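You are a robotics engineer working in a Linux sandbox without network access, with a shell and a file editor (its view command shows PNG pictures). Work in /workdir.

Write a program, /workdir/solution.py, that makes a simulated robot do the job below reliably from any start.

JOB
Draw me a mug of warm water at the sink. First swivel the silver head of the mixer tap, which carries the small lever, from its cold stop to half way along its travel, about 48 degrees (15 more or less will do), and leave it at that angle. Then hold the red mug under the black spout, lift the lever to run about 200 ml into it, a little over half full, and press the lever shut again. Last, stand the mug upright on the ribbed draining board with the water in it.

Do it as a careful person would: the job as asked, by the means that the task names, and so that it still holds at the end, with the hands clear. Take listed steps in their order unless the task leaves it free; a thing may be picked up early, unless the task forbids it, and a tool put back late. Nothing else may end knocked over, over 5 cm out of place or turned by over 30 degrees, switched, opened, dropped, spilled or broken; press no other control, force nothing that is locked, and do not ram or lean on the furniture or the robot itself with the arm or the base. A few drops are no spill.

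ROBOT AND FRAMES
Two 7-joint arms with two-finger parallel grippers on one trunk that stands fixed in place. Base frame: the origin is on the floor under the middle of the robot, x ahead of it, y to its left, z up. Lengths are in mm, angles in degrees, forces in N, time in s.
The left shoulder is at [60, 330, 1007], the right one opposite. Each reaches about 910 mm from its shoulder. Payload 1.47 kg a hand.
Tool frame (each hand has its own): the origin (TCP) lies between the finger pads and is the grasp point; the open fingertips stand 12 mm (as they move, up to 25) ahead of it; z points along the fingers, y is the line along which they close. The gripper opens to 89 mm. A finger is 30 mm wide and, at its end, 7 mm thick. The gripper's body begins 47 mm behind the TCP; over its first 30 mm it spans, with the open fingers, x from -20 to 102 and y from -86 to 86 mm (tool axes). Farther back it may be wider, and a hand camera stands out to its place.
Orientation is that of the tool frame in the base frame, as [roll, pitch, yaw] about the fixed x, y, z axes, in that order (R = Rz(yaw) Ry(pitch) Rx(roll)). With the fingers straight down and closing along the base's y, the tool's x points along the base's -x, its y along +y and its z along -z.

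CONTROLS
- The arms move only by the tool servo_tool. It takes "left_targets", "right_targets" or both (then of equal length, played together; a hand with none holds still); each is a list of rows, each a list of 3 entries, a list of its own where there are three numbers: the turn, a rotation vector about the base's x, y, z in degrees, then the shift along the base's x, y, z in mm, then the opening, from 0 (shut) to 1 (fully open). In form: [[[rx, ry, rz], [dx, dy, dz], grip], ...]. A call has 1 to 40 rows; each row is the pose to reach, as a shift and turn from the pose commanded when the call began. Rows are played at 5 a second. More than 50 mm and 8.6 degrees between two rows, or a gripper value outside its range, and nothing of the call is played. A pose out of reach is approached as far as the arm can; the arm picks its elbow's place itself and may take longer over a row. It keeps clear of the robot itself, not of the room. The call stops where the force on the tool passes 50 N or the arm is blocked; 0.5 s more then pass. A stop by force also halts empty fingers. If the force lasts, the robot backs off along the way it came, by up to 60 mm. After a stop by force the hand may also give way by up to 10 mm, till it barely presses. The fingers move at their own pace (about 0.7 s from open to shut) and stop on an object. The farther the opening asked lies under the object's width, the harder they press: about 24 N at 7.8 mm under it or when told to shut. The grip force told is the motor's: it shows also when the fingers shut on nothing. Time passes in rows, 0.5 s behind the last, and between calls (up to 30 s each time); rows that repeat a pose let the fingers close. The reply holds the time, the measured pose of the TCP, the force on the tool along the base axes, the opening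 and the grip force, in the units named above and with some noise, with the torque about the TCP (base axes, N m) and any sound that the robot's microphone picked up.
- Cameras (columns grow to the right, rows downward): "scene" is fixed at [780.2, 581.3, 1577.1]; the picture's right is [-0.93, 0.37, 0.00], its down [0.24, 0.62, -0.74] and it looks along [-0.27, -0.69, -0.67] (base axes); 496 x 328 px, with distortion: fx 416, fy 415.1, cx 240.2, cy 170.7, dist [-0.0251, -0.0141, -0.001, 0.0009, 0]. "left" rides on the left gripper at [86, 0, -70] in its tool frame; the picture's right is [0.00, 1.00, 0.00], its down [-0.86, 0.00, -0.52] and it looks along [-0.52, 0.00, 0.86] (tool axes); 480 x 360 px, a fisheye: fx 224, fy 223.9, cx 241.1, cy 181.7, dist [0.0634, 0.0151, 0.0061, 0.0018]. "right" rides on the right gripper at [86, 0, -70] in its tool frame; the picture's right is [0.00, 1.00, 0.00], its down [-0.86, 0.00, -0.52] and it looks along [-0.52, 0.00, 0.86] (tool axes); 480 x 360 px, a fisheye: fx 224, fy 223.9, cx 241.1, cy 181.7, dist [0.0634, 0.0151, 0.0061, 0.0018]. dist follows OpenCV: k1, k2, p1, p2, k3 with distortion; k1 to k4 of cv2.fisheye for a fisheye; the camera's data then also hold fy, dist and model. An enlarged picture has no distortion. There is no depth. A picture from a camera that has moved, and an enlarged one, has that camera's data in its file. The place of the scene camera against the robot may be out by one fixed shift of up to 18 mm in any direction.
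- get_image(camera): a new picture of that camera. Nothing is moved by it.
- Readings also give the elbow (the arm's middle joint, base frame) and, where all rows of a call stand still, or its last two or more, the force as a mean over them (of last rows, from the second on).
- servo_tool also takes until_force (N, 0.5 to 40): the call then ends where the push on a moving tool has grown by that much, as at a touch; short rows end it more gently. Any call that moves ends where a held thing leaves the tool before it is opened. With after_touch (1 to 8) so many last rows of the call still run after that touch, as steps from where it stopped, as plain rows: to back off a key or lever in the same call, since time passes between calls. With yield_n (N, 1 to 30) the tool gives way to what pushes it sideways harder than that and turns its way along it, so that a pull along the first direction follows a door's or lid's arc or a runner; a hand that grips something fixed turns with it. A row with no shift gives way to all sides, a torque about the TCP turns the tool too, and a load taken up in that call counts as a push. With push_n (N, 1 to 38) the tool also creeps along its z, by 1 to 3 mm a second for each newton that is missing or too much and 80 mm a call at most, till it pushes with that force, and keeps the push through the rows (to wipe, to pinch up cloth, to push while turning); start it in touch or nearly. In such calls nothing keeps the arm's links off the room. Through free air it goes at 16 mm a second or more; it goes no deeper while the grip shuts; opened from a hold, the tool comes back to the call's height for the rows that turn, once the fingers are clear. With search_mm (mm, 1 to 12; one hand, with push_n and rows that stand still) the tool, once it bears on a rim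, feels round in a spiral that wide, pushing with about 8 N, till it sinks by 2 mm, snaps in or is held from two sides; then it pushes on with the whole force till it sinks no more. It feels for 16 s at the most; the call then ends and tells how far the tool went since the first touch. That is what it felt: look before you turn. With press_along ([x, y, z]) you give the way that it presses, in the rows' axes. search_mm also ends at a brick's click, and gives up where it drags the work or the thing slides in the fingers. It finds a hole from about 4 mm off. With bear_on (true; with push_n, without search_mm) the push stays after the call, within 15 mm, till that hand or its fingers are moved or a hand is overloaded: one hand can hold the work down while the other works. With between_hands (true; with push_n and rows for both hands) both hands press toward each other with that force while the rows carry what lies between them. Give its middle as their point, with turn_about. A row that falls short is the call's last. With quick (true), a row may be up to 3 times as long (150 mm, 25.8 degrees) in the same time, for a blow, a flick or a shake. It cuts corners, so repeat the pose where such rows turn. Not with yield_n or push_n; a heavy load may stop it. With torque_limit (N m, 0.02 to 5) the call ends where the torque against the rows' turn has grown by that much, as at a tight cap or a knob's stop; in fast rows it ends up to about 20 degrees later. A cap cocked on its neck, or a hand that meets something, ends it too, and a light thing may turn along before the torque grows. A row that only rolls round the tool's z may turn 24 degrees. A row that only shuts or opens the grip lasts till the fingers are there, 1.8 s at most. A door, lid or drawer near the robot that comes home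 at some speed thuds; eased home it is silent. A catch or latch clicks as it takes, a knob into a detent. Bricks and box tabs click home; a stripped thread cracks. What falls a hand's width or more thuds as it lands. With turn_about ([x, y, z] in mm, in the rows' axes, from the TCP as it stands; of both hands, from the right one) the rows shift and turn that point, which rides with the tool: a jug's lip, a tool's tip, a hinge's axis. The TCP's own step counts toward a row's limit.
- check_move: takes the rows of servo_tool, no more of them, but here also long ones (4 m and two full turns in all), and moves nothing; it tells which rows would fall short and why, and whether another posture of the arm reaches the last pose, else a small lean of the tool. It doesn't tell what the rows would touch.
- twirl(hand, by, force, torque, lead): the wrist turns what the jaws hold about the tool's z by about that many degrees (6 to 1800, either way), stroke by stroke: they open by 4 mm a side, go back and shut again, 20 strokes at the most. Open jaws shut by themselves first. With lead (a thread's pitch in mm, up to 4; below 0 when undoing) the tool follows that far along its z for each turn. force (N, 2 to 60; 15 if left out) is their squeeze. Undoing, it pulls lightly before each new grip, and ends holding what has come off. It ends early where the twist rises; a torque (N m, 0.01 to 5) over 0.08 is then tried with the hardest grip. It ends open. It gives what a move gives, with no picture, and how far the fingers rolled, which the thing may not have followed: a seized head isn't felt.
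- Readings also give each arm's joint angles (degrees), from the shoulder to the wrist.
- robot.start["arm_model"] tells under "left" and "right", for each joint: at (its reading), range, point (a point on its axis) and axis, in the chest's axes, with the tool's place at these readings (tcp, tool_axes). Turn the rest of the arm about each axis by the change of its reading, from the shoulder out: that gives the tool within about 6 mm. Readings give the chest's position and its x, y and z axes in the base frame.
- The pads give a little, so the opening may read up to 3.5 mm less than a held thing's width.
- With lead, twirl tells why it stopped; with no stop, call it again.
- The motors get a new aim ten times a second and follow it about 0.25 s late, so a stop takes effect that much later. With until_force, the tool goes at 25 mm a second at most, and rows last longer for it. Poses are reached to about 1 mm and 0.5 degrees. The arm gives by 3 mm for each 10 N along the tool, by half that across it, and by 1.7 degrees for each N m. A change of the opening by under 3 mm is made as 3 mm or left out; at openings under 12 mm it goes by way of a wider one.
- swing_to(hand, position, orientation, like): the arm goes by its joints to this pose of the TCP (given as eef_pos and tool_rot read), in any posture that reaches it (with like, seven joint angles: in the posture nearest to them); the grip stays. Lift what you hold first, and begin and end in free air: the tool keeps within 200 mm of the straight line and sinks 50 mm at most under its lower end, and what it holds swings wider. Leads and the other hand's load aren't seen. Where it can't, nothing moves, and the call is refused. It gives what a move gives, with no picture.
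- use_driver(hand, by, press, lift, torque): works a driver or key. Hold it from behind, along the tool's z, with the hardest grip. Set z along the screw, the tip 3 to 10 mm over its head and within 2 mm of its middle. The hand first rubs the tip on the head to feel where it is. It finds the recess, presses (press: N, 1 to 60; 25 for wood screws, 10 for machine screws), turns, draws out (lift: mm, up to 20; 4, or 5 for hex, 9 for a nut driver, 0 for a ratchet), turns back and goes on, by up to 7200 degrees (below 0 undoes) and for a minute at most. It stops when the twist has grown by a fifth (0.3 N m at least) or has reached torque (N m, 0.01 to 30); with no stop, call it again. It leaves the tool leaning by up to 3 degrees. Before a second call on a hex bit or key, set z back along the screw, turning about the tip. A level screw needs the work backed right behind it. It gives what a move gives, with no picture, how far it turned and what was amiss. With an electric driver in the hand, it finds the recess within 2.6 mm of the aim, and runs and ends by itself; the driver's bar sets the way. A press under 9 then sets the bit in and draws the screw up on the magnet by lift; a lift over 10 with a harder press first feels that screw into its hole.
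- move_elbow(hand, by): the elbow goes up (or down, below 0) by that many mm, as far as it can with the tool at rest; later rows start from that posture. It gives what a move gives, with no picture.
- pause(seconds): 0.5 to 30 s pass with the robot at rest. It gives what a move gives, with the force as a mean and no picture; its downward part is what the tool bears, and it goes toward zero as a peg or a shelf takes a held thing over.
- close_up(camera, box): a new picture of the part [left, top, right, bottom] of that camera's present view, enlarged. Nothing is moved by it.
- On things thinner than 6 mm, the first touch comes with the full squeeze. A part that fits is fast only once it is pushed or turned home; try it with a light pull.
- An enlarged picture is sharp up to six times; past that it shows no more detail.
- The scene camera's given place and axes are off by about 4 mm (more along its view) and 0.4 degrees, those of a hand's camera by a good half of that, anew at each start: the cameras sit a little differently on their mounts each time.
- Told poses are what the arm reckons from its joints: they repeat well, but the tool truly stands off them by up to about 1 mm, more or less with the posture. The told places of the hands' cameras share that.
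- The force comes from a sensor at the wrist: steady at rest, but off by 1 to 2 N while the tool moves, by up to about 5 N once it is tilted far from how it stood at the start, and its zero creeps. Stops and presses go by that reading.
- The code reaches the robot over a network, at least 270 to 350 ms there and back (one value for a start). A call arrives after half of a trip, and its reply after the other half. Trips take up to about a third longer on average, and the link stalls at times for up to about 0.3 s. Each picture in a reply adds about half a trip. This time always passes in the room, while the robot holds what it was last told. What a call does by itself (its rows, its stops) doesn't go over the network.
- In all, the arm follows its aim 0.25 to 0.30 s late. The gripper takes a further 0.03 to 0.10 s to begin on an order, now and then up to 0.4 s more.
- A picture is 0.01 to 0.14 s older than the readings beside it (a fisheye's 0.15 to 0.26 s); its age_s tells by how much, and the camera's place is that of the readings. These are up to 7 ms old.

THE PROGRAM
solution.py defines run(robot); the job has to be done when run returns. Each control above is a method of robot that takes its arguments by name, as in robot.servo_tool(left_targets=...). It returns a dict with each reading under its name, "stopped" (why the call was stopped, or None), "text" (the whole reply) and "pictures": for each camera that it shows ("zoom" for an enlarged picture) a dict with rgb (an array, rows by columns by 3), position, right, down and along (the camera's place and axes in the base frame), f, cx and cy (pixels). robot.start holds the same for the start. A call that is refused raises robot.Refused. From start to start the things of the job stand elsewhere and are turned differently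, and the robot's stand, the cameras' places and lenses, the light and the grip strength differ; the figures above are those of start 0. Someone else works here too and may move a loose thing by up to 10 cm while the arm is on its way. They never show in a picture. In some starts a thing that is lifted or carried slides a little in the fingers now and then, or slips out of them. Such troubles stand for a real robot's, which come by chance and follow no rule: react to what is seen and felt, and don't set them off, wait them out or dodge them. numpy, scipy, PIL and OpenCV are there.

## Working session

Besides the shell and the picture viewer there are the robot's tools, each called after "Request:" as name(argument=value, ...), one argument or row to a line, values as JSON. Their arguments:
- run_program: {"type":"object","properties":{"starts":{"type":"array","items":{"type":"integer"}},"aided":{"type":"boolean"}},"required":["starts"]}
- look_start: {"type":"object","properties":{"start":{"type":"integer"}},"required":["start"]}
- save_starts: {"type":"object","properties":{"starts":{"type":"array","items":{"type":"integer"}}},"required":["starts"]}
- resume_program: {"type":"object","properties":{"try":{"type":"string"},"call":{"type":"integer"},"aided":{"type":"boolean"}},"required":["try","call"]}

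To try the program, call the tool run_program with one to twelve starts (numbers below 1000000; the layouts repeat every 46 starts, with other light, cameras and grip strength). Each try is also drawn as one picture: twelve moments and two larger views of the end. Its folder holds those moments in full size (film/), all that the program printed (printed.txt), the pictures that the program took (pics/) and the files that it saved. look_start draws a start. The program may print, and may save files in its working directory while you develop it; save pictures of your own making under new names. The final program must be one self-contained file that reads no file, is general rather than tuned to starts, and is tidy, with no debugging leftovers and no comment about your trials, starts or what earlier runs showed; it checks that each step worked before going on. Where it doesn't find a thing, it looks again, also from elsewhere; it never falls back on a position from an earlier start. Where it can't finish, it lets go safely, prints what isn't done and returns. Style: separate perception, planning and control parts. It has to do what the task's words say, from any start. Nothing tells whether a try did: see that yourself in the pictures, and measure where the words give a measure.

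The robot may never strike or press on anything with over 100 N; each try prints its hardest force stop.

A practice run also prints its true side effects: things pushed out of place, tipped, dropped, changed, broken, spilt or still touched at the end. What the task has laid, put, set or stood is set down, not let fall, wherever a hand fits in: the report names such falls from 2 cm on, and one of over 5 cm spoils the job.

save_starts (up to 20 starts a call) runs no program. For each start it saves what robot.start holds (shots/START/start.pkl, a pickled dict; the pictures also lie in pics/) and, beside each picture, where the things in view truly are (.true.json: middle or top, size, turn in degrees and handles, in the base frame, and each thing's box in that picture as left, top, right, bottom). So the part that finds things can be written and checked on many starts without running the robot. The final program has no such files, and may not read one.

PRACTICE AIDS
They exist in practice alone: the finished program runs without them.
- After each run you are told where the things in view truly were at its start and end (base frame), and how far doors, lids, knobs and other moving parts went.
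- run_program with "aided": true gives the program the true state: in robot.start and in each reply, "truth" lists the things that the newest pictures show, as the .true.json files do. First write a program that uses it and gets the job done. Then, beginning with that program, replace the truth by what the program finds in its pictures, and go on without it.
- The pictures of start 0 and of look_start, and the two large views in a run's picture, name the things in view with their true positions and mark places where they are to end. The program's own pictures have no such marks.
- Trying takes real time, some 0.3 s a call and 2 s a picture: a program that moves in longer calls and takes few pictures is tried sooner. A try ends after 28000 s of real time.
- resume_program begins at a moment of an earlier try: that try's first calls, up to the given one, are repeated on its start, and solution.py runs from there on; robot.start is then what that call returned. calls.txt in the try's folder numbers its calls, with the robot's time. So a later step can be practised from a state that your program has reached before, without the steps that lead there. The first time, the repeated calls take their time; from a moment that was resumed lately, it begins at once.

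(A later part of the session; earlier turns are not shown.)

```bash
cd /workdir/dev; cat build.sh; wc -l src/*; cat src/a_head.py src/b_things.py src/c_percept.py
```

```text
#!/bin/bash
cd /workdir/dev; cat src/*.py > ../solution.py; [ "$1" = dev ] && cat tail_dev.py >> ../solution.py; python -m py_compile ../solution.py && wc -l ../solution.py; rm -rf ../__pycache__
  102 src/a_head.py
  101 src/b_things.py
  311 src/c_percept.py
  193 src/d_plan.py
  121 src/e_control.py
  450 src/f_job.py
 1278 total
"""Draws a mug of warm water at the sink.

The left hand swivels the head of the tap and works its lever. The right hand holds the mug
under the spout: its wrist feels how fast the water runs, and its camera reads the water line.
Lengths are in mm, angles in degrees, forces in N, all in the robot's base frame.
"""
import time
from contextlib import contextmanager, suppress
from dataclasses import dataclass, replace

import cv2
import numpy as np
from scipy.ndimage import map_coordinates
from scipy.optimize import least_squares
from scipy.spatial.transform import Rotation
from scipy.stats import theilslopes


# ======================================================================================
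# Geometry
# ======================================================================================

UP = np.array([0.0, 0.0, 1.0])


def wrap(angle):
    return (angle + 180.0) % 360.0 - 180.0


def unit(vectors):
    return vectors / np.linalg.norm(vectors, axis=-1, keepdims=True)


def heading(azimuth):
    """Level unit vector(s) at this azimuth."""
    angle = np.radians(azimuth)
    return np.stack([np.cos(angle), np.sin(angle), np.zeros_like(angle)], axis=-1)


def azimuth_of(vector):
    return float(np.degrees(np.arctan2(vector[1], vector[0])))


def turn(axis, angle):
    return Rotation.from_rotvec(np.asarray(axis, float) * angle, degrees=True).as_matrix()


def turn_between(first, second):
    """The rotation vector, in degrees, that takes one orientation to the other."""
    return Rotation.from_matrix(second @ first.T).as_rotvec(degrees=True)


def tool_axes(azimuth, dip):
    """Fingers pointing to this azimuth and this far below level, hand camera uppermost."""
    along = heading(azimuth) * np.cos(np.radians(dip)) - UP * np.sin(np.radians(dip))
    closing = heading(azimuth - 90.0)
    return np.column_stack([np.cross(closing, along), closing, along])


def level_distance(first, second):
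    return float(np.linalg.norm((first - second)[:2]))


def at_height(point, height):
    return np.array([point[0], point[1], height])


def grid(*axes):
    return np.stack(np.meshgrid(*axes, indexing="ij"), axis=-1)


@dataclass(frozen=True)
class Pose:
    position: np.ndarray
    axes: np.ndarray

    @property
    def camera_side(self):
        """The azimuth to which the hand camera stands out."""
        return azimuth_of(self.axes[:, 0])

    def local(self, point):
        """A point of the base frame, in this pose's own axes."""
        return self.axes.T @ (point - self.position)

    def shifted(self, shift):
        return Pose(self.position + shift, self.axes)

    def raised_to(self, height):
        return Pose(at_height(self.position, height), self.axes)

    def backed(self, distance):
        """This pose, drawn back along the fingers."""
        return self.shifted(-distance * self.axes[:, 2])

    def turned(self, axis, angle, about):
        rotation = turn(axis, angle)
        return Pose(about + rotation @ (self.position - about), rotation @ self.axes)

    def toward(self, other, share):
        rotation = turn(turn_between(self.axes, other.axes), share)
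        return Pose(self.position + share * (other.position - self.position), rotation @ self.axes)


# ======================================================================================
# The things of the job: their shapes are known, their places are measured
# ======================================================================================

@dataclass(frozen=True)
class Tap:
    """The mixer tap, and with it the sink unit that it is built into."""
    column: np.ndarray      # the point of the upright column's axis that is level with the head
    yaw: float              # azimuth from the front of the sink to its back
    spout_azimuth: float    # azimuth from the column to the nozzle

    SPOUT_AT_REST = -152.8  # from the yaw
    TUBE_RADIUS = 9.7
    ARCH_RADIUS = 108.3
    ARCH_CENTRE = 159.7     # heights are counted from the head's axis
    TUBE_FOOT = 67.8
    TUBE_END = 134.3
    OUTLET = 52.0
    WORKTOP = -66.0
    BOWL_FLOOR = -202.0
    HEAD_WIDTH = 42.0
    LEVER_RADIUS = 4.0
    LEVER_LENGTH = 82.0
    LEVER_UPRIGHT_AT = 50.0  # the head's angle from its cold stop at which the lever is upright

    def at(self, back, left, up):
        """Base-frame point(s) from offsets to the root of the head, along the sink's axes."""
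        offset = np.stack(np.broadcast_arrays(back - 37.0, left + 2.5, up), axis=-1)
        return self.column + offset @ turn(UP, self.yaw).T

    @property
    def head_axis(self):
        """Turning about this axis takes the head from cold to hot."""
        return -heading(self.yaw)

    @property
    def head(self):
        return self.at(-13.0, 0.0, 0.0)

    @property
    def lever_pivot(self):
        return self.at(-9.0, 0.0, 0.0)

    @property
    def outlet(self):
        return self.column + 2 * self.ARCH_RADIUS * heading(self.spout_azimuth) + self.OUTLET * UP

    @property
    def worktop(self):
        return self.column[2] + self.WORKTOP

    @property
    def rim_level(self):
        """The height of the rim of a mug that stands on the board."""
        return self.worktop + Mug.HEIGHT

    def lever_direction(self, head_angle, lift=0.0):
        shut = turn(self.head_axis, head_angle - self.LEVER_UPRIGHT_AT) @ UP
        return shut * np.cos(np.radians(lift)) + self.head_axis * np.sin(np.radians(lift))

    def tube(self):
        """Points along the middle of the black tube, from its foot to the nozzle."""
        bend = np.linspace(0.0, np.pi, 34)
        rise = np.linspace(self.TUBE_FOOT + 8, self.ARCH_CENTRE - 8, 12)
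        drop = np.linspace(self.ARCH_CENTRE - 8, self.TUBE_END + 8, 2)
        out = self.ARCH_RADIUS * np.r_[0 * rise, 1 - np.cos(bend), 0 * drop + 2]
        height = np.r_[rise, self.ARCH_CENTRE + self.ARCH_RADIUS * np.sin(bend), drop]
        return self.column + np.outer(out, heading(self.spout_azimuth)) + np.outer(height, UP)


@dataclass(frozen=True)
class Mug:
    rim: np.ndarray         # the middle of the opening
    axis: np.ndarray        # from the foot to the rim
    handle: float = 0.0     # azimuth of the handle

    RADIUS = 39.0
    HEIGHT = 95.0
    LINING_RADIUS = 38.1    # where the white lining meets the red glaze on the rim
    INNER_RADIUS = 35.0
    INNER_DEPTH = 87.5

    @property
    def middle(self):
        return self.rim - self.HEIGHT / 2 * self.axis

    @property
    def lean(self):
        return float(np.degrees(np.arccos(np.clip(self.axis[2], -1.0, 1.0))))

    @property
    def lies(self):
        return self.lean > 45.0

    def spokes(self, count):
        """Unit vectors from the axis outward, all round."""
        first = unit(np.cross(self.axis, heading(90.0)))
        angle = np.linspace(0.0, 2 * np.pi, count, endpoint=False)
        return np.outer(np.cos(angle), first) + np.outer(np.sin(angle), np.cross(self.axis, first))


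# ======================================================================================
# Perception
# ======================================================================================

class View:
    """A picture from a hand camera, whole (fisheye) or enlarged (pinhole)."""

    def __init__(self, picture, tool, mount_error):
        self.tool = tool
        self.told_position = np.array(picture["position"], float)
        self.correct(mount_error)
        self.axes = np.array([picture[name] for name in ("right", "down", "along")], float)
        self.focal = np.array([picture["f"], picture.get("fy", picture["f"])], float)
        self.centre = np.array([picture["cx"], picture["cy"]], float)
        self.fisheye = picture["dist"] if picture.get("model") == "fisheye" else None
        rgb = cv2.GaussianBlur(np.asarray(picture["rgb"], np.float32), (0, 0), 0.8)
        red, green, blue = np.moveaxis(rgb, -1, 0)
        self.size = np.array(red.shape[::-1])
        self.shade = rgb.mean(axis=2) / 128.0
        self.redness = (red - np.maximum(green, blue)) / (red + 25.0)
        self.greenness = (green - blue) / (green + 25.0)
        self.warmth = np.log((red + 8.0) / (blue + 8.0))

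    def correct(self, mount_error):
        self.position = self.told_position + self.tool.axes @ mount_error

    def project(self, points):
        x, y, z = np.moveaxis((points - self.position) @ self.axes.T, -1, 0)
        off_axis = np.hypot(x, y) + 1e-9
        angle = np.minimum(np.arctan2(off_axis, z), 1.5)
        if self.fisheye is None:
            radius = np.tan(angle)
        else:
            radius = angle * np.polyval([*self.fisheye[::-1], 1.0], angle ** 2)
        return np.stack([x, y], axis=-1) * (radius / off_axis)[..., None] * self.focal + self.centre

    def sample(self, image, points):
        """What the image shows at these points in the room; NaN outside the picture."""
        column, row = np.moveaxis(self.project(points), -1, 0)
        return map_coordinates(image, [row, column], order=1, cval=np.nan)

    def across(self, points, tangents):
        """Unit vectors square to both the tangents and the lines of sight."""
        return unit(np.cross(tangents, points - self.position))


def fit_edges(views, outline, guess, channel, least_step, reaches):
    """Adjusts a model's parameters till its outline lies on edges in the pictures.

    outline(parameters, view) gives points on the edges, and the directions in which the
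    channel rises across them. Returns the parameters and the share of the visible outline
    that has found its edge.
    """
    parameters = np.array(guess, float)
    for reach in reaches:
        offsets = np.linspace(-reach, reach, 41)
        matches, visible = [], 0
        for view in views:
            points, rising = outline(parameters, view)
            probes = points[:, None] + offsets[:, None] * rising[:, None]
            image = getattr(view, channel)
            steps = (view.sample(image, probes + 0.6 * rising[:, None])
                     - view.sample(image, probes - 0.6 * rising[:, None]))
            inside = ~np.isnan(steps).any(axis=1)
            steps = np.nan_to_num(steps)
            found = inside & (steps.max(axis=1) > least_step)
            edges = probes[np.arange(len(points)), steps.argmax(axis=1)]
            sight = unit(edges - view.position)
            normals = unit(rising - sight * np.sum(rising * sight, axis=1, keepdims=True))
            matches.append((view, found, normals[found]))
            visible += inside.sum()

        def misses(trial):
            """How far each point lies off its edge, in mm at a distance of 200 mm."""
            return np.concatenate([
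                200.0 * np.sum(unit(outline(trial, view)[0][found] - view.position) * normals, axis=1)
                for view, found, normals in matches])

        if sum(found.sum() for _, found, _ in matches) < 5 * len(parameters):
            return parameters, 0.0
        parameters = least_squares(misses, parameters, loss="cauchy", f_scale=max(0.5, reach / 5)).x
    return parameters, float(np.sum(np.abs(misses(parameters)) < 1.2) / visible)


def measure_mount_error(view):
    """How far the camera sits off its told place (tool axes), from where its open fingers show.

    Gives None where the background is too dark to tell.
    """
    edges = [((10.2, 44.4, 10.9), (-10.0, 44.4, 10.9), (0.0, -0.7, 0.7), 8),
             ((-14.0, 44.4, 5.9), (-14.0, 44.4, -16.0), (-0.5, -0.85, 0.0), 7),
             ((15.2, 52.1, 6.9), (15.2, 52.1, -3.1), (0.4, 0.9, 0.0), 4),
             ((15.2, 46.4, 10.9), (15.2, 50.1, 10.9), (0.7, 0.0, 0.7), 3)]
    points = np.vstack([np.linspace(start, end, count) for start, end, _, count in edges])
    outward = np.vstack([np.tile(direction, (count, 1)) for _, _, direction, count in edges])
    points, outward = (np.vstack([finger, finger * (1, -1, 1)]) for finger in (points, outward))
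    tool = view.tool

    def outline(error, _view):
        origin = tool.position + view.position - view.told_position
        return origin + (points - error) @ tool.axes.T, outward @ tool.axes.T

    error, support = fit_edges([view], outline, np.zeros(3), "shade", 0.04, (7.0, 4.0, 2.0, 1.5))
    return error if support > 0.87 and np.linalg.norm(error) < 10.0 else None


def spout_outline(tap, view):
    """Both flanks of the black tube, and its two ends, where it enters the chrome."""
    middle = tap.tube()
    side = view.across(middle, np.gradient(middle, axis=0))
    points = [middle + tap.TUBE_RADIUS * side, middle - tap.TUBE_RADIUS * side]
    rising = [side, -side]
    for end in (tap.column + tap.TUBE_FOOT * UP, tap.outlet + (tap.TUBE_END - tap.OUTLET) * UP):
        spokes = heading(azimuth_of(view.position - end) + np.linspace(-50.0, 50.0, 11))
        points.append(end + tap.TUBE_RADIUS * spokes)
        rising.append(np.tile(-UP, (len(spokes), 1)))
    return np.vstack(points), np.vstack(rising)


def refine_tap(views, tap, reaches):
    def shifted(parameters):
        return replace(tap, column=parameters[:3], spout_azimuth=parameters[3])

    parameters, support = fit_edges(views, lambda trial, view: spout_outline(shifted(trial), view),
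                                    [*tap.column, tap.spout_azimuth], "shade", 0.04, reaches)
    return shifted(parameters) if support > 0.5 else None


def search_tap(views):
    """Finds the black arch of the spout, anywhere in front of the robot, or gives None."""
    disc = cv2.getStructuringElement(cv2.MORPH_ELLIPSE, (33, 33))
    dark_lines = [cv2.morphologyEx(np.log(view.shade + 0.15), cv2.MORPH_BLACKHAT, disc) for view in views]
    dark_lines = [cv2.GaussianBlur(np.minimum(image, 0.7), (0, 0), 2.0) for image in dark_lines]
    columns = grid(np.arange(600, 1050, 12.0), np.arange(-300, 250, 12.0), np.arange(850, 1010, 14.0))
    columns = columns.reshape(-1, 3)
    best_score, best = -1.0, None
    for swivel in (-12.0, -6.0, 0.0, 6.0, 12.0):
        tap = Tap(np.zeros(3), 0.0, Tap.SPOUT_AT_REST + swivel)
        points = columns[:, None] + tap.tube()[::4]
        scores = sum(np.nan_to_num(view.sample(image, points)).mean(axis=1)
                     for view, image in zip(views, dark_lines))
        if scores.max() > best_score:
            best_score, best = scores.max(), replace(tap, column=columns[scores.argmax()])
    return refine_tap(views, best, (14.0, 8.0, 5.0, 3.0))


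def rib_yaw(view, tap):
    """The sink's yaw, from the way the ribs of its draining board run; None if none show."""
    yaws = np.arange(-20.0, 20.1, 0.25)
    back, left = np.moveaxis(grid(np.arange(-110.0, 30.0, 2.0), np.arange(90.0, 270.0, 5.0)), -1, 0)
    contrasts = []
    for yaw in yaws:
        patch = view.sample(view.shade, replace(tap, yaw=yaw).at(back, left, tap.WORKTOP))
        contrasts.append(np.abs(np.nan_to_num(np.diff(patch, axis=0)).mean(axis=1)).std())
    if max(contrasts) < 2.0 * np.median(contrasts):
        return None
    return float(yaws[np.argmax(contrasts)])


def head_angle(view, tap):
    """How far the head stands from its cold stop, read off the streaks along its shiny lever."""
    angles = np.arange(-6.0, 101.0, 1.0)
    lengths = np.arange(30.0, tap.LEVER_LENGTH - 2, 1.5)
    widths = np.arange(-tap.LEVER_RADIUS - 1.0, tap.LEVER_RADIUS + 1.1, 0.5)
    scores = []
    for angle in angles:
        direction = tap.lever_direction(angle)
        middle = tap.lever_pivot + np.outer(lengths, direction)
        side = view.across(middle, direction)
        patch = view.sample(view.shade, middle[:, None] + widths[:, None] * side[:, None])
        crosswise = np.abs(np.diff(patch, axis=1)).mean(axis=1)[1:]
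        lengthwise = np.abs(np.diff(patch, axis=0)).mean(axis=1)
        scores.append(np.nan_to_num(np.percentile(crosswise - lengthwise / 3.0, 25)))
    scores = np.array(scores)
    best = angles[scores.argmax()]
    if scores.max() < 1.4 * max(scores[np.abs(angles - best) > 12.0].max(), 0.005):
        return None
    peak = (np.abs(angles - best) <= 8.0) * np.maximum(scores - scores.max() / 2, 0.0)
    return float(np.average(angles, weights=peak))


def refine_mug(view, mug, may_lean=False):
    """Fits the rim of a mug that is roughly known; gives None if it isn't there."""
    sideways = mug.spokes(4)[:2]
    freedoms = 5 if may_lean else 3
    round_about = mug.spokes(60)
    glaze_shows = np.sum(round_about * unit(view.position - mug.rim - mug.RADIUS * round_about), axis=1) > -0.72

    def shifted(parameters):
        change = np.r_[parameters, np.zeros(5 - freedoms)]
        return replace(mug, rim=mug.rim + change[:3], axis=unit(mug.axis + change[3:] @ sideways / 40.0))

    def outline(parameters, _view):
        trial = shifted(parameters)
        spokes = trial.spokes(60)[glaze_shows]
        return trial.rim + trial.LINING_RADIUS * spokes, spokes

    parameters, support = fit_edges([view], outline, np.zeros(freedoms), "redness", 0.03, (8.0, 4.0, 2.5, 2.0))
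    return shifted(parameters) if support > 0.55 else None


def likeliest_rim(view, rims):
    """Of these places, the one that best shows a level ring, red outside and white inside."""
    spokes = heading(np.arange(0.0, 360.0, 15.0))
    red = np.clip(view.redness, 0.0, 0.4)
    ring = np.max([view.sample(red, rims[:, None] + radius * spokes) for radius in (38.0, 39.5, 41.0)], axis=0)
    lining = view.sample(red, rims[:, None] + 33.0 * spokes)
    return rims[np.clip(np.nan_to_num(ring - lining), -0.15, 0.15).mean(axis=1).argmax()]


def search_held_mug(view, rim):
    """Finds the mug in the fingers, where it may have slid down from this place; or gives None."""
    sideways = np.arange(-8.0, 8.1, 2.0)
    rims = rim + grid(sideways, sideways, np.arange(-46.0, 4.1, 2.0)).reshape(-1, 3)
    return refine_mug(view, Mug(likeliest_rim(view, rims), UP), may_lean=True)


def red_patch(view, tap, up):
    """The middle of the biggest red patch on or beside the sink unit, at this height; or None."""
    back, left = np.moveaxis(grid(np.arange(-520.0, -10.0, 2.0), np.arange(-430.0, 470.0, 2.0)), -1, 0)
    points = tap.at(back, left, up)
    red = (view.sample(view.redness, points) > 0.36) & (view.sample(view.greenness, points) < 0.3)
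    red = cv2.morphologyEx(red.astype(np.uint8), cv2.MORPH_OPEN, np.ones((3, 3)))
    count, labels, stats, _ = cv2.connectedComponentsWithStats(red)
    if count < 2 or stats[1:, cv2.CC_STAT_AREA].max() < 30:
        return None
    return points[labels == 1 + stats[1:, cv2.CC_STAT_AREA].argmax()].mean(axis=0)


def search_mug(view, near):
    """Finds an upright mug whose rim is near this point and level with it, or gives None."""
    steps = np.arange(-130.0, 130.0, 2.0)
    rims = near + grid(steps, steps, [0.0]).reshape(-1, 3)
    return refine_mug(view, Mug(likeliest_rim(view, rims), UP))


def handle_azimuth(view, mug):
    """The way the handle points, in a view from above; None if it doesn't show."""
    azimuths = np.arange(0.0, 360.0, 3.0)
    bow = [(52.0, -14.0), (58.0, -15.0), (64.0, -19.0), (69.0, -26.0), (72.0, -36.0)]
    points = np.stack([mug.rim + out * heading(azimuths) + up * UP for out, up in bow], axis=1)
    red = np.nan_to_num(view.sample(np.clip(view.redness, 0.2, 0.5), points), nan=0.2).mean(axis=1)
    scores = red - np.maximum(np.roll(red, 7), np.roll(red, -7))
    if scores.max() < 0.1:
        return None
    near = np.abs(wrap(azimuths - azimuths[scores.argmax()])) <= 15.0
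    return azimuth_of((near * np.maximum(scores, 0.0)) @ heading(azimuths))


def lying_axis(azimuth, slope):
    return unit(heading(azimuth) + np.radians(slope) * UP)


def wall_outline(parameters, view):
    """The edge of what shows of a lying mug's red wall, and the ways from it into the red.

    The parameters are its middle, the azimuth and slope of its axis, and how it widens along
    that axis: 1 toward the rim, -1 toward the foot.
    """
    middle, axis, widening = parameters[:3], lying_axis(*parameters[3:5]), parameters[5]
    side = view.across(middle, axis)
    shares = np.linspace(-1.0, 1.0, 12)[:, None]
    along = middle + 40.0 * shares * axis
    aside = (38.3 + widening * shares) * side
    arc = np.sin(1.2 * shares) * side + np.cos(1.2 * shares) * np.cross(axis, side)
    ends = [middle + way * Mug.HEIGHT / 2 * axis + (36.3 + 3.0 * way * widening) * arc for way in (-1.0, 1.0)]
    return np.vstack([along + aside, along - aside, *ends]), np.repeat([-side, side, axis, -axis], 12, axis=0)


def search_lying_mug(views, tap):
    """Finds a mug that lies on its side in the bowl, or gives None."""
    patches = [red_patch(view, tap, tap.BOWL_FLOOR + Mug.RADIUS) for view in views]
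    patches = [patch for patch in patches if patch is not None]
    if not patches:
        return None
    near = np.median(patches, axis=0)
    steps = np.arange(-60.0, 61.0, 4.0)
    shifts = grid(steps, steps, [0.0]).reshape(-1, 1, 3)
    best_score, best = -np.inf, None
    for azimuth in np.arange(0.0, 180.0, 10.0):
        scores = 0.0
        for view in views:
            points, inward = wall_outline(np.r_[near, azimuth, 0.0, 0.0], view)
            inside, outside = (view.sample(view.redness, shifts + points + way * inward) for way in (6.0, -6.0))
            scores += np.nan_to_num(inside - outside).mean(axis=1)
        if scores.max() > best_score:
            best_score, best = scores.max(), np.r_[near + shifts[scores.argmax(), 0], azimuth, 0.0, 0.0]
    parameters, support = fit_edges(views, wall_outline, best, "redness", 0.05, (12.0, 7.0, 4.0, 3.0))
    axis = lying_axis(*parameters[3:5]) * np.sign(parameters[5])
    return Mug(parameters[:3] + Mug.HEIGHT / 2 * axis, axis) if support > 0.55 else None


def water_in(view, mug):
    """The ml in the mug, from where its lining turns bluish; None if no water line shows."""
    depths = np.arange(4.0, Mug.INNER_DEPTH, 0.5)
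    spokes = heading(azimuth_of(mug.rim - view.position) + np.linspace(-90.0, 90.0, 61))
    lines = (mug.rim - np.outer(depths, mug.axis))[:, None] + Mug.INNER_RADIUS * spokes
    upward = 1.2 * UP + 0.5 * spokes
    steps = view.sample(view.warmth, lines + upward) - view.sample(view.warmth, lines - upward)
    steps = np.median(np.nan_to_num(steps), axis=1)
    if steps.max() < 0.055:
        return None
    return float(np.pi * Mug.INNER_RADIUS ** 2 * (Mug.INNER_DEPTH - depths[steps.argmax()]) / 1000.0)


def is_free(view, foot, radius):
    """Whether the worktop shows, with no cloth or sponge on it, within this radius of a point."""
    points = foot + np.linspace(0.0, radius, 8)[:, None, None] * heading(np.arange(0.0, 360.0, 15.0))
    return bool(np.mean(view.sample(view.greenness, points) < 0.33) > 0.99)
```

```bash
cd /workdir/dev; cat src/d_plan.py src/e_control.py
```

```text
# ======================================================================================
# Planning
# ======================================================================================

WARM = 48.0                 # the head's angle from its cold stop
WATER = 200.0               # ml
CARRYING_LIFT = 45.0        # takes the mug's foot over the sponge
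SIDE_DIP = 22.0             # of the right hand's fingers, as they hold the mug under the spout
STEEP_DIP = 70.0            # as they reach for a mug that stands in the bowl
SHOULDERS = {"left": np.array([60.0, 330.0, 0.0]), "right": np.array([60.0, -330.0, 0.0])}


def station(position, azimuth, dip, posture):
    """A pose in free air, with the joint angles in which the arm is to take it."""
    return Pose(np.array(position, float), tool_axes(azimuth, dip)), posture


RIGHT_REST = station((370, -290, 1300), 8, 90, (8, -14, 0, 73, 0, 121, 0))
LEFT_REST = station((480, 500, 1250), 20, 60, (-20, -22, 0, 103, 0, 68, 0))
TAP_LOOKOUTS = (
    (station((540, 300, 1250), -25, 28, (29, -36, -24, 130, 15, 26, -34)),
     station((500, 100, 1230), 0, 20, (16, -30, 15, 130, -60, 28, 75))),
    (station((470, 200, 1340), -15, 15, (14, -45, 3, 135, -1, 15, 3)),
     station((500, 0, 1300), -10, 30, (33, -15, 10, 105, -40, 44, 52))))


def bearing(side, point):
    """The azimuth of a point from a shoulder."""
    return azimuth_of(point - SHOULDERS[side])


def reach(side, point):
    return level_distance(point, SHOULDERS[side])


def beside_tap(tap):
    """Over the board, clear of the spout, with a slanting view of the head."""
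    return station(tap.at(-190.0, 150.0, 145.0), tap.yaw + 8.0, 27, (2, -8, 28, 122, -78, 34, 100))


def way_to_head(tap):
    """From beside the tap to just before the head, passing the nozzle at a distance."""
    axes = tool_axes(tap.yaw, 27)
    return Pose(tap.at(-140.0, 55.0, 95.0), axes), Pose(tap.at(-75.0, 12.0, 32.0), axes)


def head_swivel(tap, angle):
    """The grip on the head, and then the poses that take it from this angle to warm.

    The fingers start rolled a little toward cold, which keeps the hand off the spout all along.
    """
    roll = np.clip(angle - 18.0, -18.0, 30.0)
    level = Pose(tap.head, tool_axes(tap.yaw, 27)).backed(19.0)
    return [level.turned(tap.head_axis, roll + share * (WARM + 0.5 - angle), tap.head)
            for share in np.linspace(0.0, 1.0, 9)]


def lever_grip(tap, head_angle, lift):
    """The fingers point the same way at any lift; they only roll to keep flat on the lever."""
    lever = tap.lever_direction(head_angle, lift)
    along = tool_axes(tap.yaw - 5.0, 25)[:, 2]
    closing = unit(np.cross(along, lever))
    axes = np.column_stack([np.cross(closing, along), closing, along])
    return Pose(tap.lever_pivot + 64.0 * lever, axes).backed(12.0)


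def board_lookouts(tap):
    for back, left, up in ((-390.0, 185.0, 254.0), (-370.0, 60.0, 330.0), (-340.0, 290.0, 290.0)):
        position = tap.at(back, left, up)
        swing = -bearing("left", position)
        yield station(position, tap.yaw, 75, (swing, -10, 0, 100, 0, 80, swing))


def standing_places(tap):
    """Spots on the ribs of the draining board, those that suit the right arm first."""
    spots = [(back, left) for back in (-340.0, -365.0) for left in np.arange(120.0, 256.0, 15.0)]

    def awkwardness(spot):
        return abs(reach("right", tap.at(*spot, 0.0)) - 620.0) + abs(spot[0] + 340.0)

    return [tap.at(*spot, tap.WORKTOP) for spot in sorted(spots, key=awkwardness)]


def suits_side_grip(mug, slack=0.0):
    """The right hand needs the mug at arm's length, with the handle pointing away from it."""
    swing = bearing("right", mug.rim)
    return (abs(reach("right", mug.rim) - 625.0) < 90.0 + 2.0 * slack and abs(swing - 50.0) < 15.0 + slack
            and abs(wrap(mug.handle - swing)) < 30.0 + 2.0 * slack)


def top_grip_azimuth(mug, twist):
    """For a grip from above that misses the handle and leaves the wrist room for this twist."""
    def strain(option):
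        offset, half_turn = option
        roll = wrap(mug.handle + half_turn + offset - bearing("left", mug.rim))
        return max(abs(roll), abs(roll + twist)) + 0.5 * abs(offset)

    options = [(offset, half_turn) for offset in (-30, -15, 0, 15, 30) for half_turn in (0, 180)]
    return mug.handle + sum(min(options, key=strain))


def top_grip(rim, azimuth):
    return Pose(rim - 22.0 * UP, tool_axes(azimuth, 90))


def side_grip(rim):
    return Pose(rim - 33.0 * UP, tool_axes(bearing("right", rim), SIDE_DIP)).backed(7.0)


def side_stations(rim):
    """The two stations by which the right arm unfolds from its rest to just above the mug."""
    swing = bearing("right", rim)
    above = side_grip(rim).backed(60.0).shifted(93.0 * UP)
    return (station(SHOULDERS["right"] + 500.0 * heading(swing) + 1200.0 * UP, swing, STEEP_DIP,
                    (swing, -8, 0, 94, 0, 74, 0)),
            (above, (swing, -5, 0, 150, 0, -34, 0)))


@dataclass(frozen=True)
class Hold:
    """How the mug sits in the right hand."""
    rim: np.ndarray         # in tool axes
    dip: float              # of the fingers when the mug is upright

    def carrying(self, rim):
        """The hand's pose that has the mug upright, with its rim at this point."""
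        axes = tool_axes(bearing("right", rim), self.dip)
        return Pose(rim - axes @ self.rim, axes)


def way_to_spout(tap):
    """Places of the rim: high over the bowl's edge, lowered beside the outlet, and under it."""
    ahead = heading(bearing("right", tap.outlet))
    under = tap.outlet - 20.0 * UP - 7.0 * ahead
    beside = under - 12.0 * ahead + 85.0 * np.cross(UP, ahead)
    return at_height(beside, tap.rim_level + CARRYING_LIFT), beside, under


def clear_floor(tap):
    """Where the middle of a mug that lies in the bowl is clear of both the walls and the nozzle."""
    return tap.at(-235.0, -230.0, tap.BOWL_FLOOR + Mug.RADIUS)


def over_bowl(tap, azimuth):
    """The right hand straight above the clear floor, with its camera toward this azimuth."""
    position = clear_floor(tap) + 170.0 * UP
    swing = bearing("right", position)
    return station(position, azimuth, 90, (swing, 5, 0, 110, 0, 60, wrap(swing - azimuth)))


def lie_error(tap, mug):
    """The level shift and the twist that would bring a lying mug to the clear floor, rim ahead."""
    return at_height(clear_floor(tap) - mug.middle, 0.0), wrap(tap.yaw - azimuth_of(mug.axis))


def lying_grip(mug, lean):
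    """A grip across a lying mug, camera ahead; the hand leans by this offset for each mm of height."""
    along = unit(-lean - UP)
    slant = np.clip(along @ mug.axis, -0.38, 0.38)
    along = unit(along - (along @ mug.axis - slant) * mug.axis)
    closing = unit(np.cross(along, mug.axis)) * np.sign(mug.axis @ heading(bearing("right", mug.middle)))
    axes = np.column_stack([np.cross(closing, along), closing, along])
    return Pose(mug.middle - 30.0 * slant * mug.axis, axes).backed(10.0 * abs(slant))


def way_to_clear_floor(tap, mug):
    """The grip on a lying mug, and then the poses that take it a step nearer to lying ready.

    Near the bowl's walls the hand has to lean inward, which leaves no room for a twist.
    """
    shift, twist = lie_error(tap, mug)
    distance = np.linalg.norm(shift)
    grip = lying_grip(mug, shift / 320.0)
    twist = np.clip(twist, -70.0, 70.0) if distance < 45.0 else 0.0
    shift *= 85.0 / max(distance, 85.0)
    return [grip] + [grip.turned(UP, share * twist, mug.middle).shifted(share * shift + 15.0 * UP)
                     for share in np.linspace(0.0, 1.0, 4)]


def lifting_grip(tap, mug):
    """The grip that takes the mug out of the bowl, and the dip at which it then has it upright.

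    A lying mug gets the side grip, from over its rim. A standing one gets a steep grip that
    misses its handle and leans away from the nozzle.
    """
    if mug.lies:
        return lying_grip(mug, np.tan(np.radians(SIDE_DIP)) * mug.axis), SIDE_DIP
    best = azimuth_of(mug.rim - tap.at(-380.0, -280.0, 0.0))
    options = [best + offset for offset in (0.0, -15.0, 15.0, -30.0, 30.0, -45.0)]
    azimuth = next(option for option in options if abs(wrap(2.0 * (option - mug.handle))) < 112.0)
    return Pose(mug.rim - 24.0 * UP, tool_axes(azimuth, STEEP_DIP)), STEEP_DIP


# ======================================================================================
# Control
# ======================================================================================

class Failed(Exception):
    """A step of the job hasn't worked."""


class Hand:
    """One arm, with its gripper and its camera."""
    FULL_GAP = 89.0
    MM_PER_DEGREE = 5.8     # so that a step that is short enough also turns little enough

    def __init__(self, robot, side):
        self.robot, self.side = robot, side
        self.reply = robot.start
        self.aim = self.pose
        self.opening = min(self.gap, self.FULL_GAP)
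        self.mount_error = None

    def call(self, control, **arguments):
        try:
            return getattr(self.robot, control)(**arguments)
        except self.robot.Refused as refusal:
            raise Failed(f"the {self.side} arm's {control} was refused: {refusal}") from None

    @property
    def pose(self):
        axes = Rotation.from_euler("xyz", self.reply[f"{self.side}_tool_rot"], degrees=True).as_matrix()
        return Pose(np.array(self.reply[f"{self.side}_eef_pos"], float), axes)

    @property
    def gap(self):
        return self.reply[f"{self.side}_finger_gap"]

    @property
    def time(self):
        return self.reply["time"]

    def check_arrival(self):
        off = np.linalg.norm(self.pose.position - self.aim.position)
        askew = np.linalg.norm(turn_between(self.pose.axes, self.aim.axes))
        if self.reply["stopped"] or off > 10.0 or askew > 6.0:
            self.aim = self.pose
            raise Failed(f"the {self.side} hand didn't get there ({self.reply['stopped'] or 'it fell short'})")

    def swing(self, pose, posture):
        orientation = Rotation.from_matrix(pose.axes).as_euler("xyz", degrees=True)
        self.reply = self.call("swing_to", hand=self.side, position=pose.position.tolist(),
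                               orientation=orientation.tolist(), like=[float(joint) for joint in posture])
        self.aim = pose
        self.check_arrival()

    def play(self, poses, openings, **options):
        """One row for each pose. Tells whether the rows were stopped."""
        rows = [[turn_between(self.aim.axes, pose.axes).tolist(), (pose.position - self.aim.position).tolist(),
                 float(opening) / self.FULL_GAP] for pose, opening in zip(poses, openings)]
        self.reply = self.call("servo_tool", **{f"{self.side}_targets": rows}, **options)
        self.aim = self.pose if self.reply["stopped"] else poses[-1]
        return bool(self.reply["stopped"])

    def steps_along(self, poses, step):
        """Poses at most a step apart through these poses, easing in and out."""
        corners = [self.aim, *poses]
        lengths = [max(np.linalg.norm(after.position - before.position), 1e-3,
                       self.MM_PER_DEGREE * np.linalg.norm(turn_between(before.axes, after.axes)))
                   for before, after in zip(corners, corners[1:])]
        count = int(np.ceil(sum(lengths) / step)) + 2
        pace = np.minimum(np.minimum(np.arange(1, count + 1), np.arange(count, 0, -1)), 3)
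        progress = np.interp(np.cumsum(pace) / pace.sum() * sum(lengths),
                             np.r_[0.0, np.cumsum(lengths)], np.arange(len(corners)))
        legs = np.minimum(progress.astype(int), len(poses) - 1)
        return [corners[leg].toward(corners[leg + 1], done - leg) for leg, done in zip(legs, progress)]

    def move(self, *poses, step=45.0, opening=None):
        self.opening = self.opening if opening is None else opening
        steps = self.steps_along(poses, step)
        for first in range(0, len(steps), 40):
            self.play(steps[first:first + 40], [self.opening] * 40)
            self.check_arrival()

    def feel_toward(self, pose, force, step=5.0):
        """Moves slowly, and tells whether it met something on the way."""
        count = int(np.clip(np.ceil(np.linalg.norm(pose.position - self.aim.position) / step), 1, 40))
        steps = [self.aim.toward(pose, (index + 1) / count) for index in range(count)]
        touched = self.play(steps, [self.opening] * count, until_force=force)
        if not touched:
            self.check_arrival()
        return touched

    def grip(self, *openings):
        """Takes the fingers through these openings, and gives the gap that they end at."""
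        self.opening = openings[-1]
        if self.play([self.aim] * len(openings), openings):
            self.play([self.aim], [self.opening])
        return self.gap

    def weigh(self, seconds):
        """The downward force on the tool, up to an offset that holds while both arms are at rest."""
        self.reply = self.call("pause", seconds=seconds)
        return -self.reply[f"{self.side}_mean force"][2]

    def view_of(self, picture):
        return View(picture, self.pose, np.zeros(3) if self.mount_error is None else self.mount_error)

    def look(self):
        """A picture. The first that shows the open fingers well also sets the camera's true place."""
        picture = self.call("get_image", camera=self.side)["pictures"][self.side]
        if self.mount_error is None and self.gap > self.FULL_GAP - 0.6:
            self.mount_error = measure_mount_error(self.view_of(picture))
        return self.view_of(picture)

    def enlarge(self, view, point, radius):
        """A close-up of what lies within this radius of a point in the present view."""
        half = view.focal[0] * np.arctan2(radius, np.linalg.norm(point - view.position))
        half = np.clip(half, 30.0, view.size.min() / 2)
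        middle = np.clip(view.project(point), half, view.size - half)
        box = [int(edge) for edge in (*(middle - half), *(middle + half))]
        return self.view_of(self.call("close_up", camera=self.side, box=box)["pictures"]["zoom"])
```

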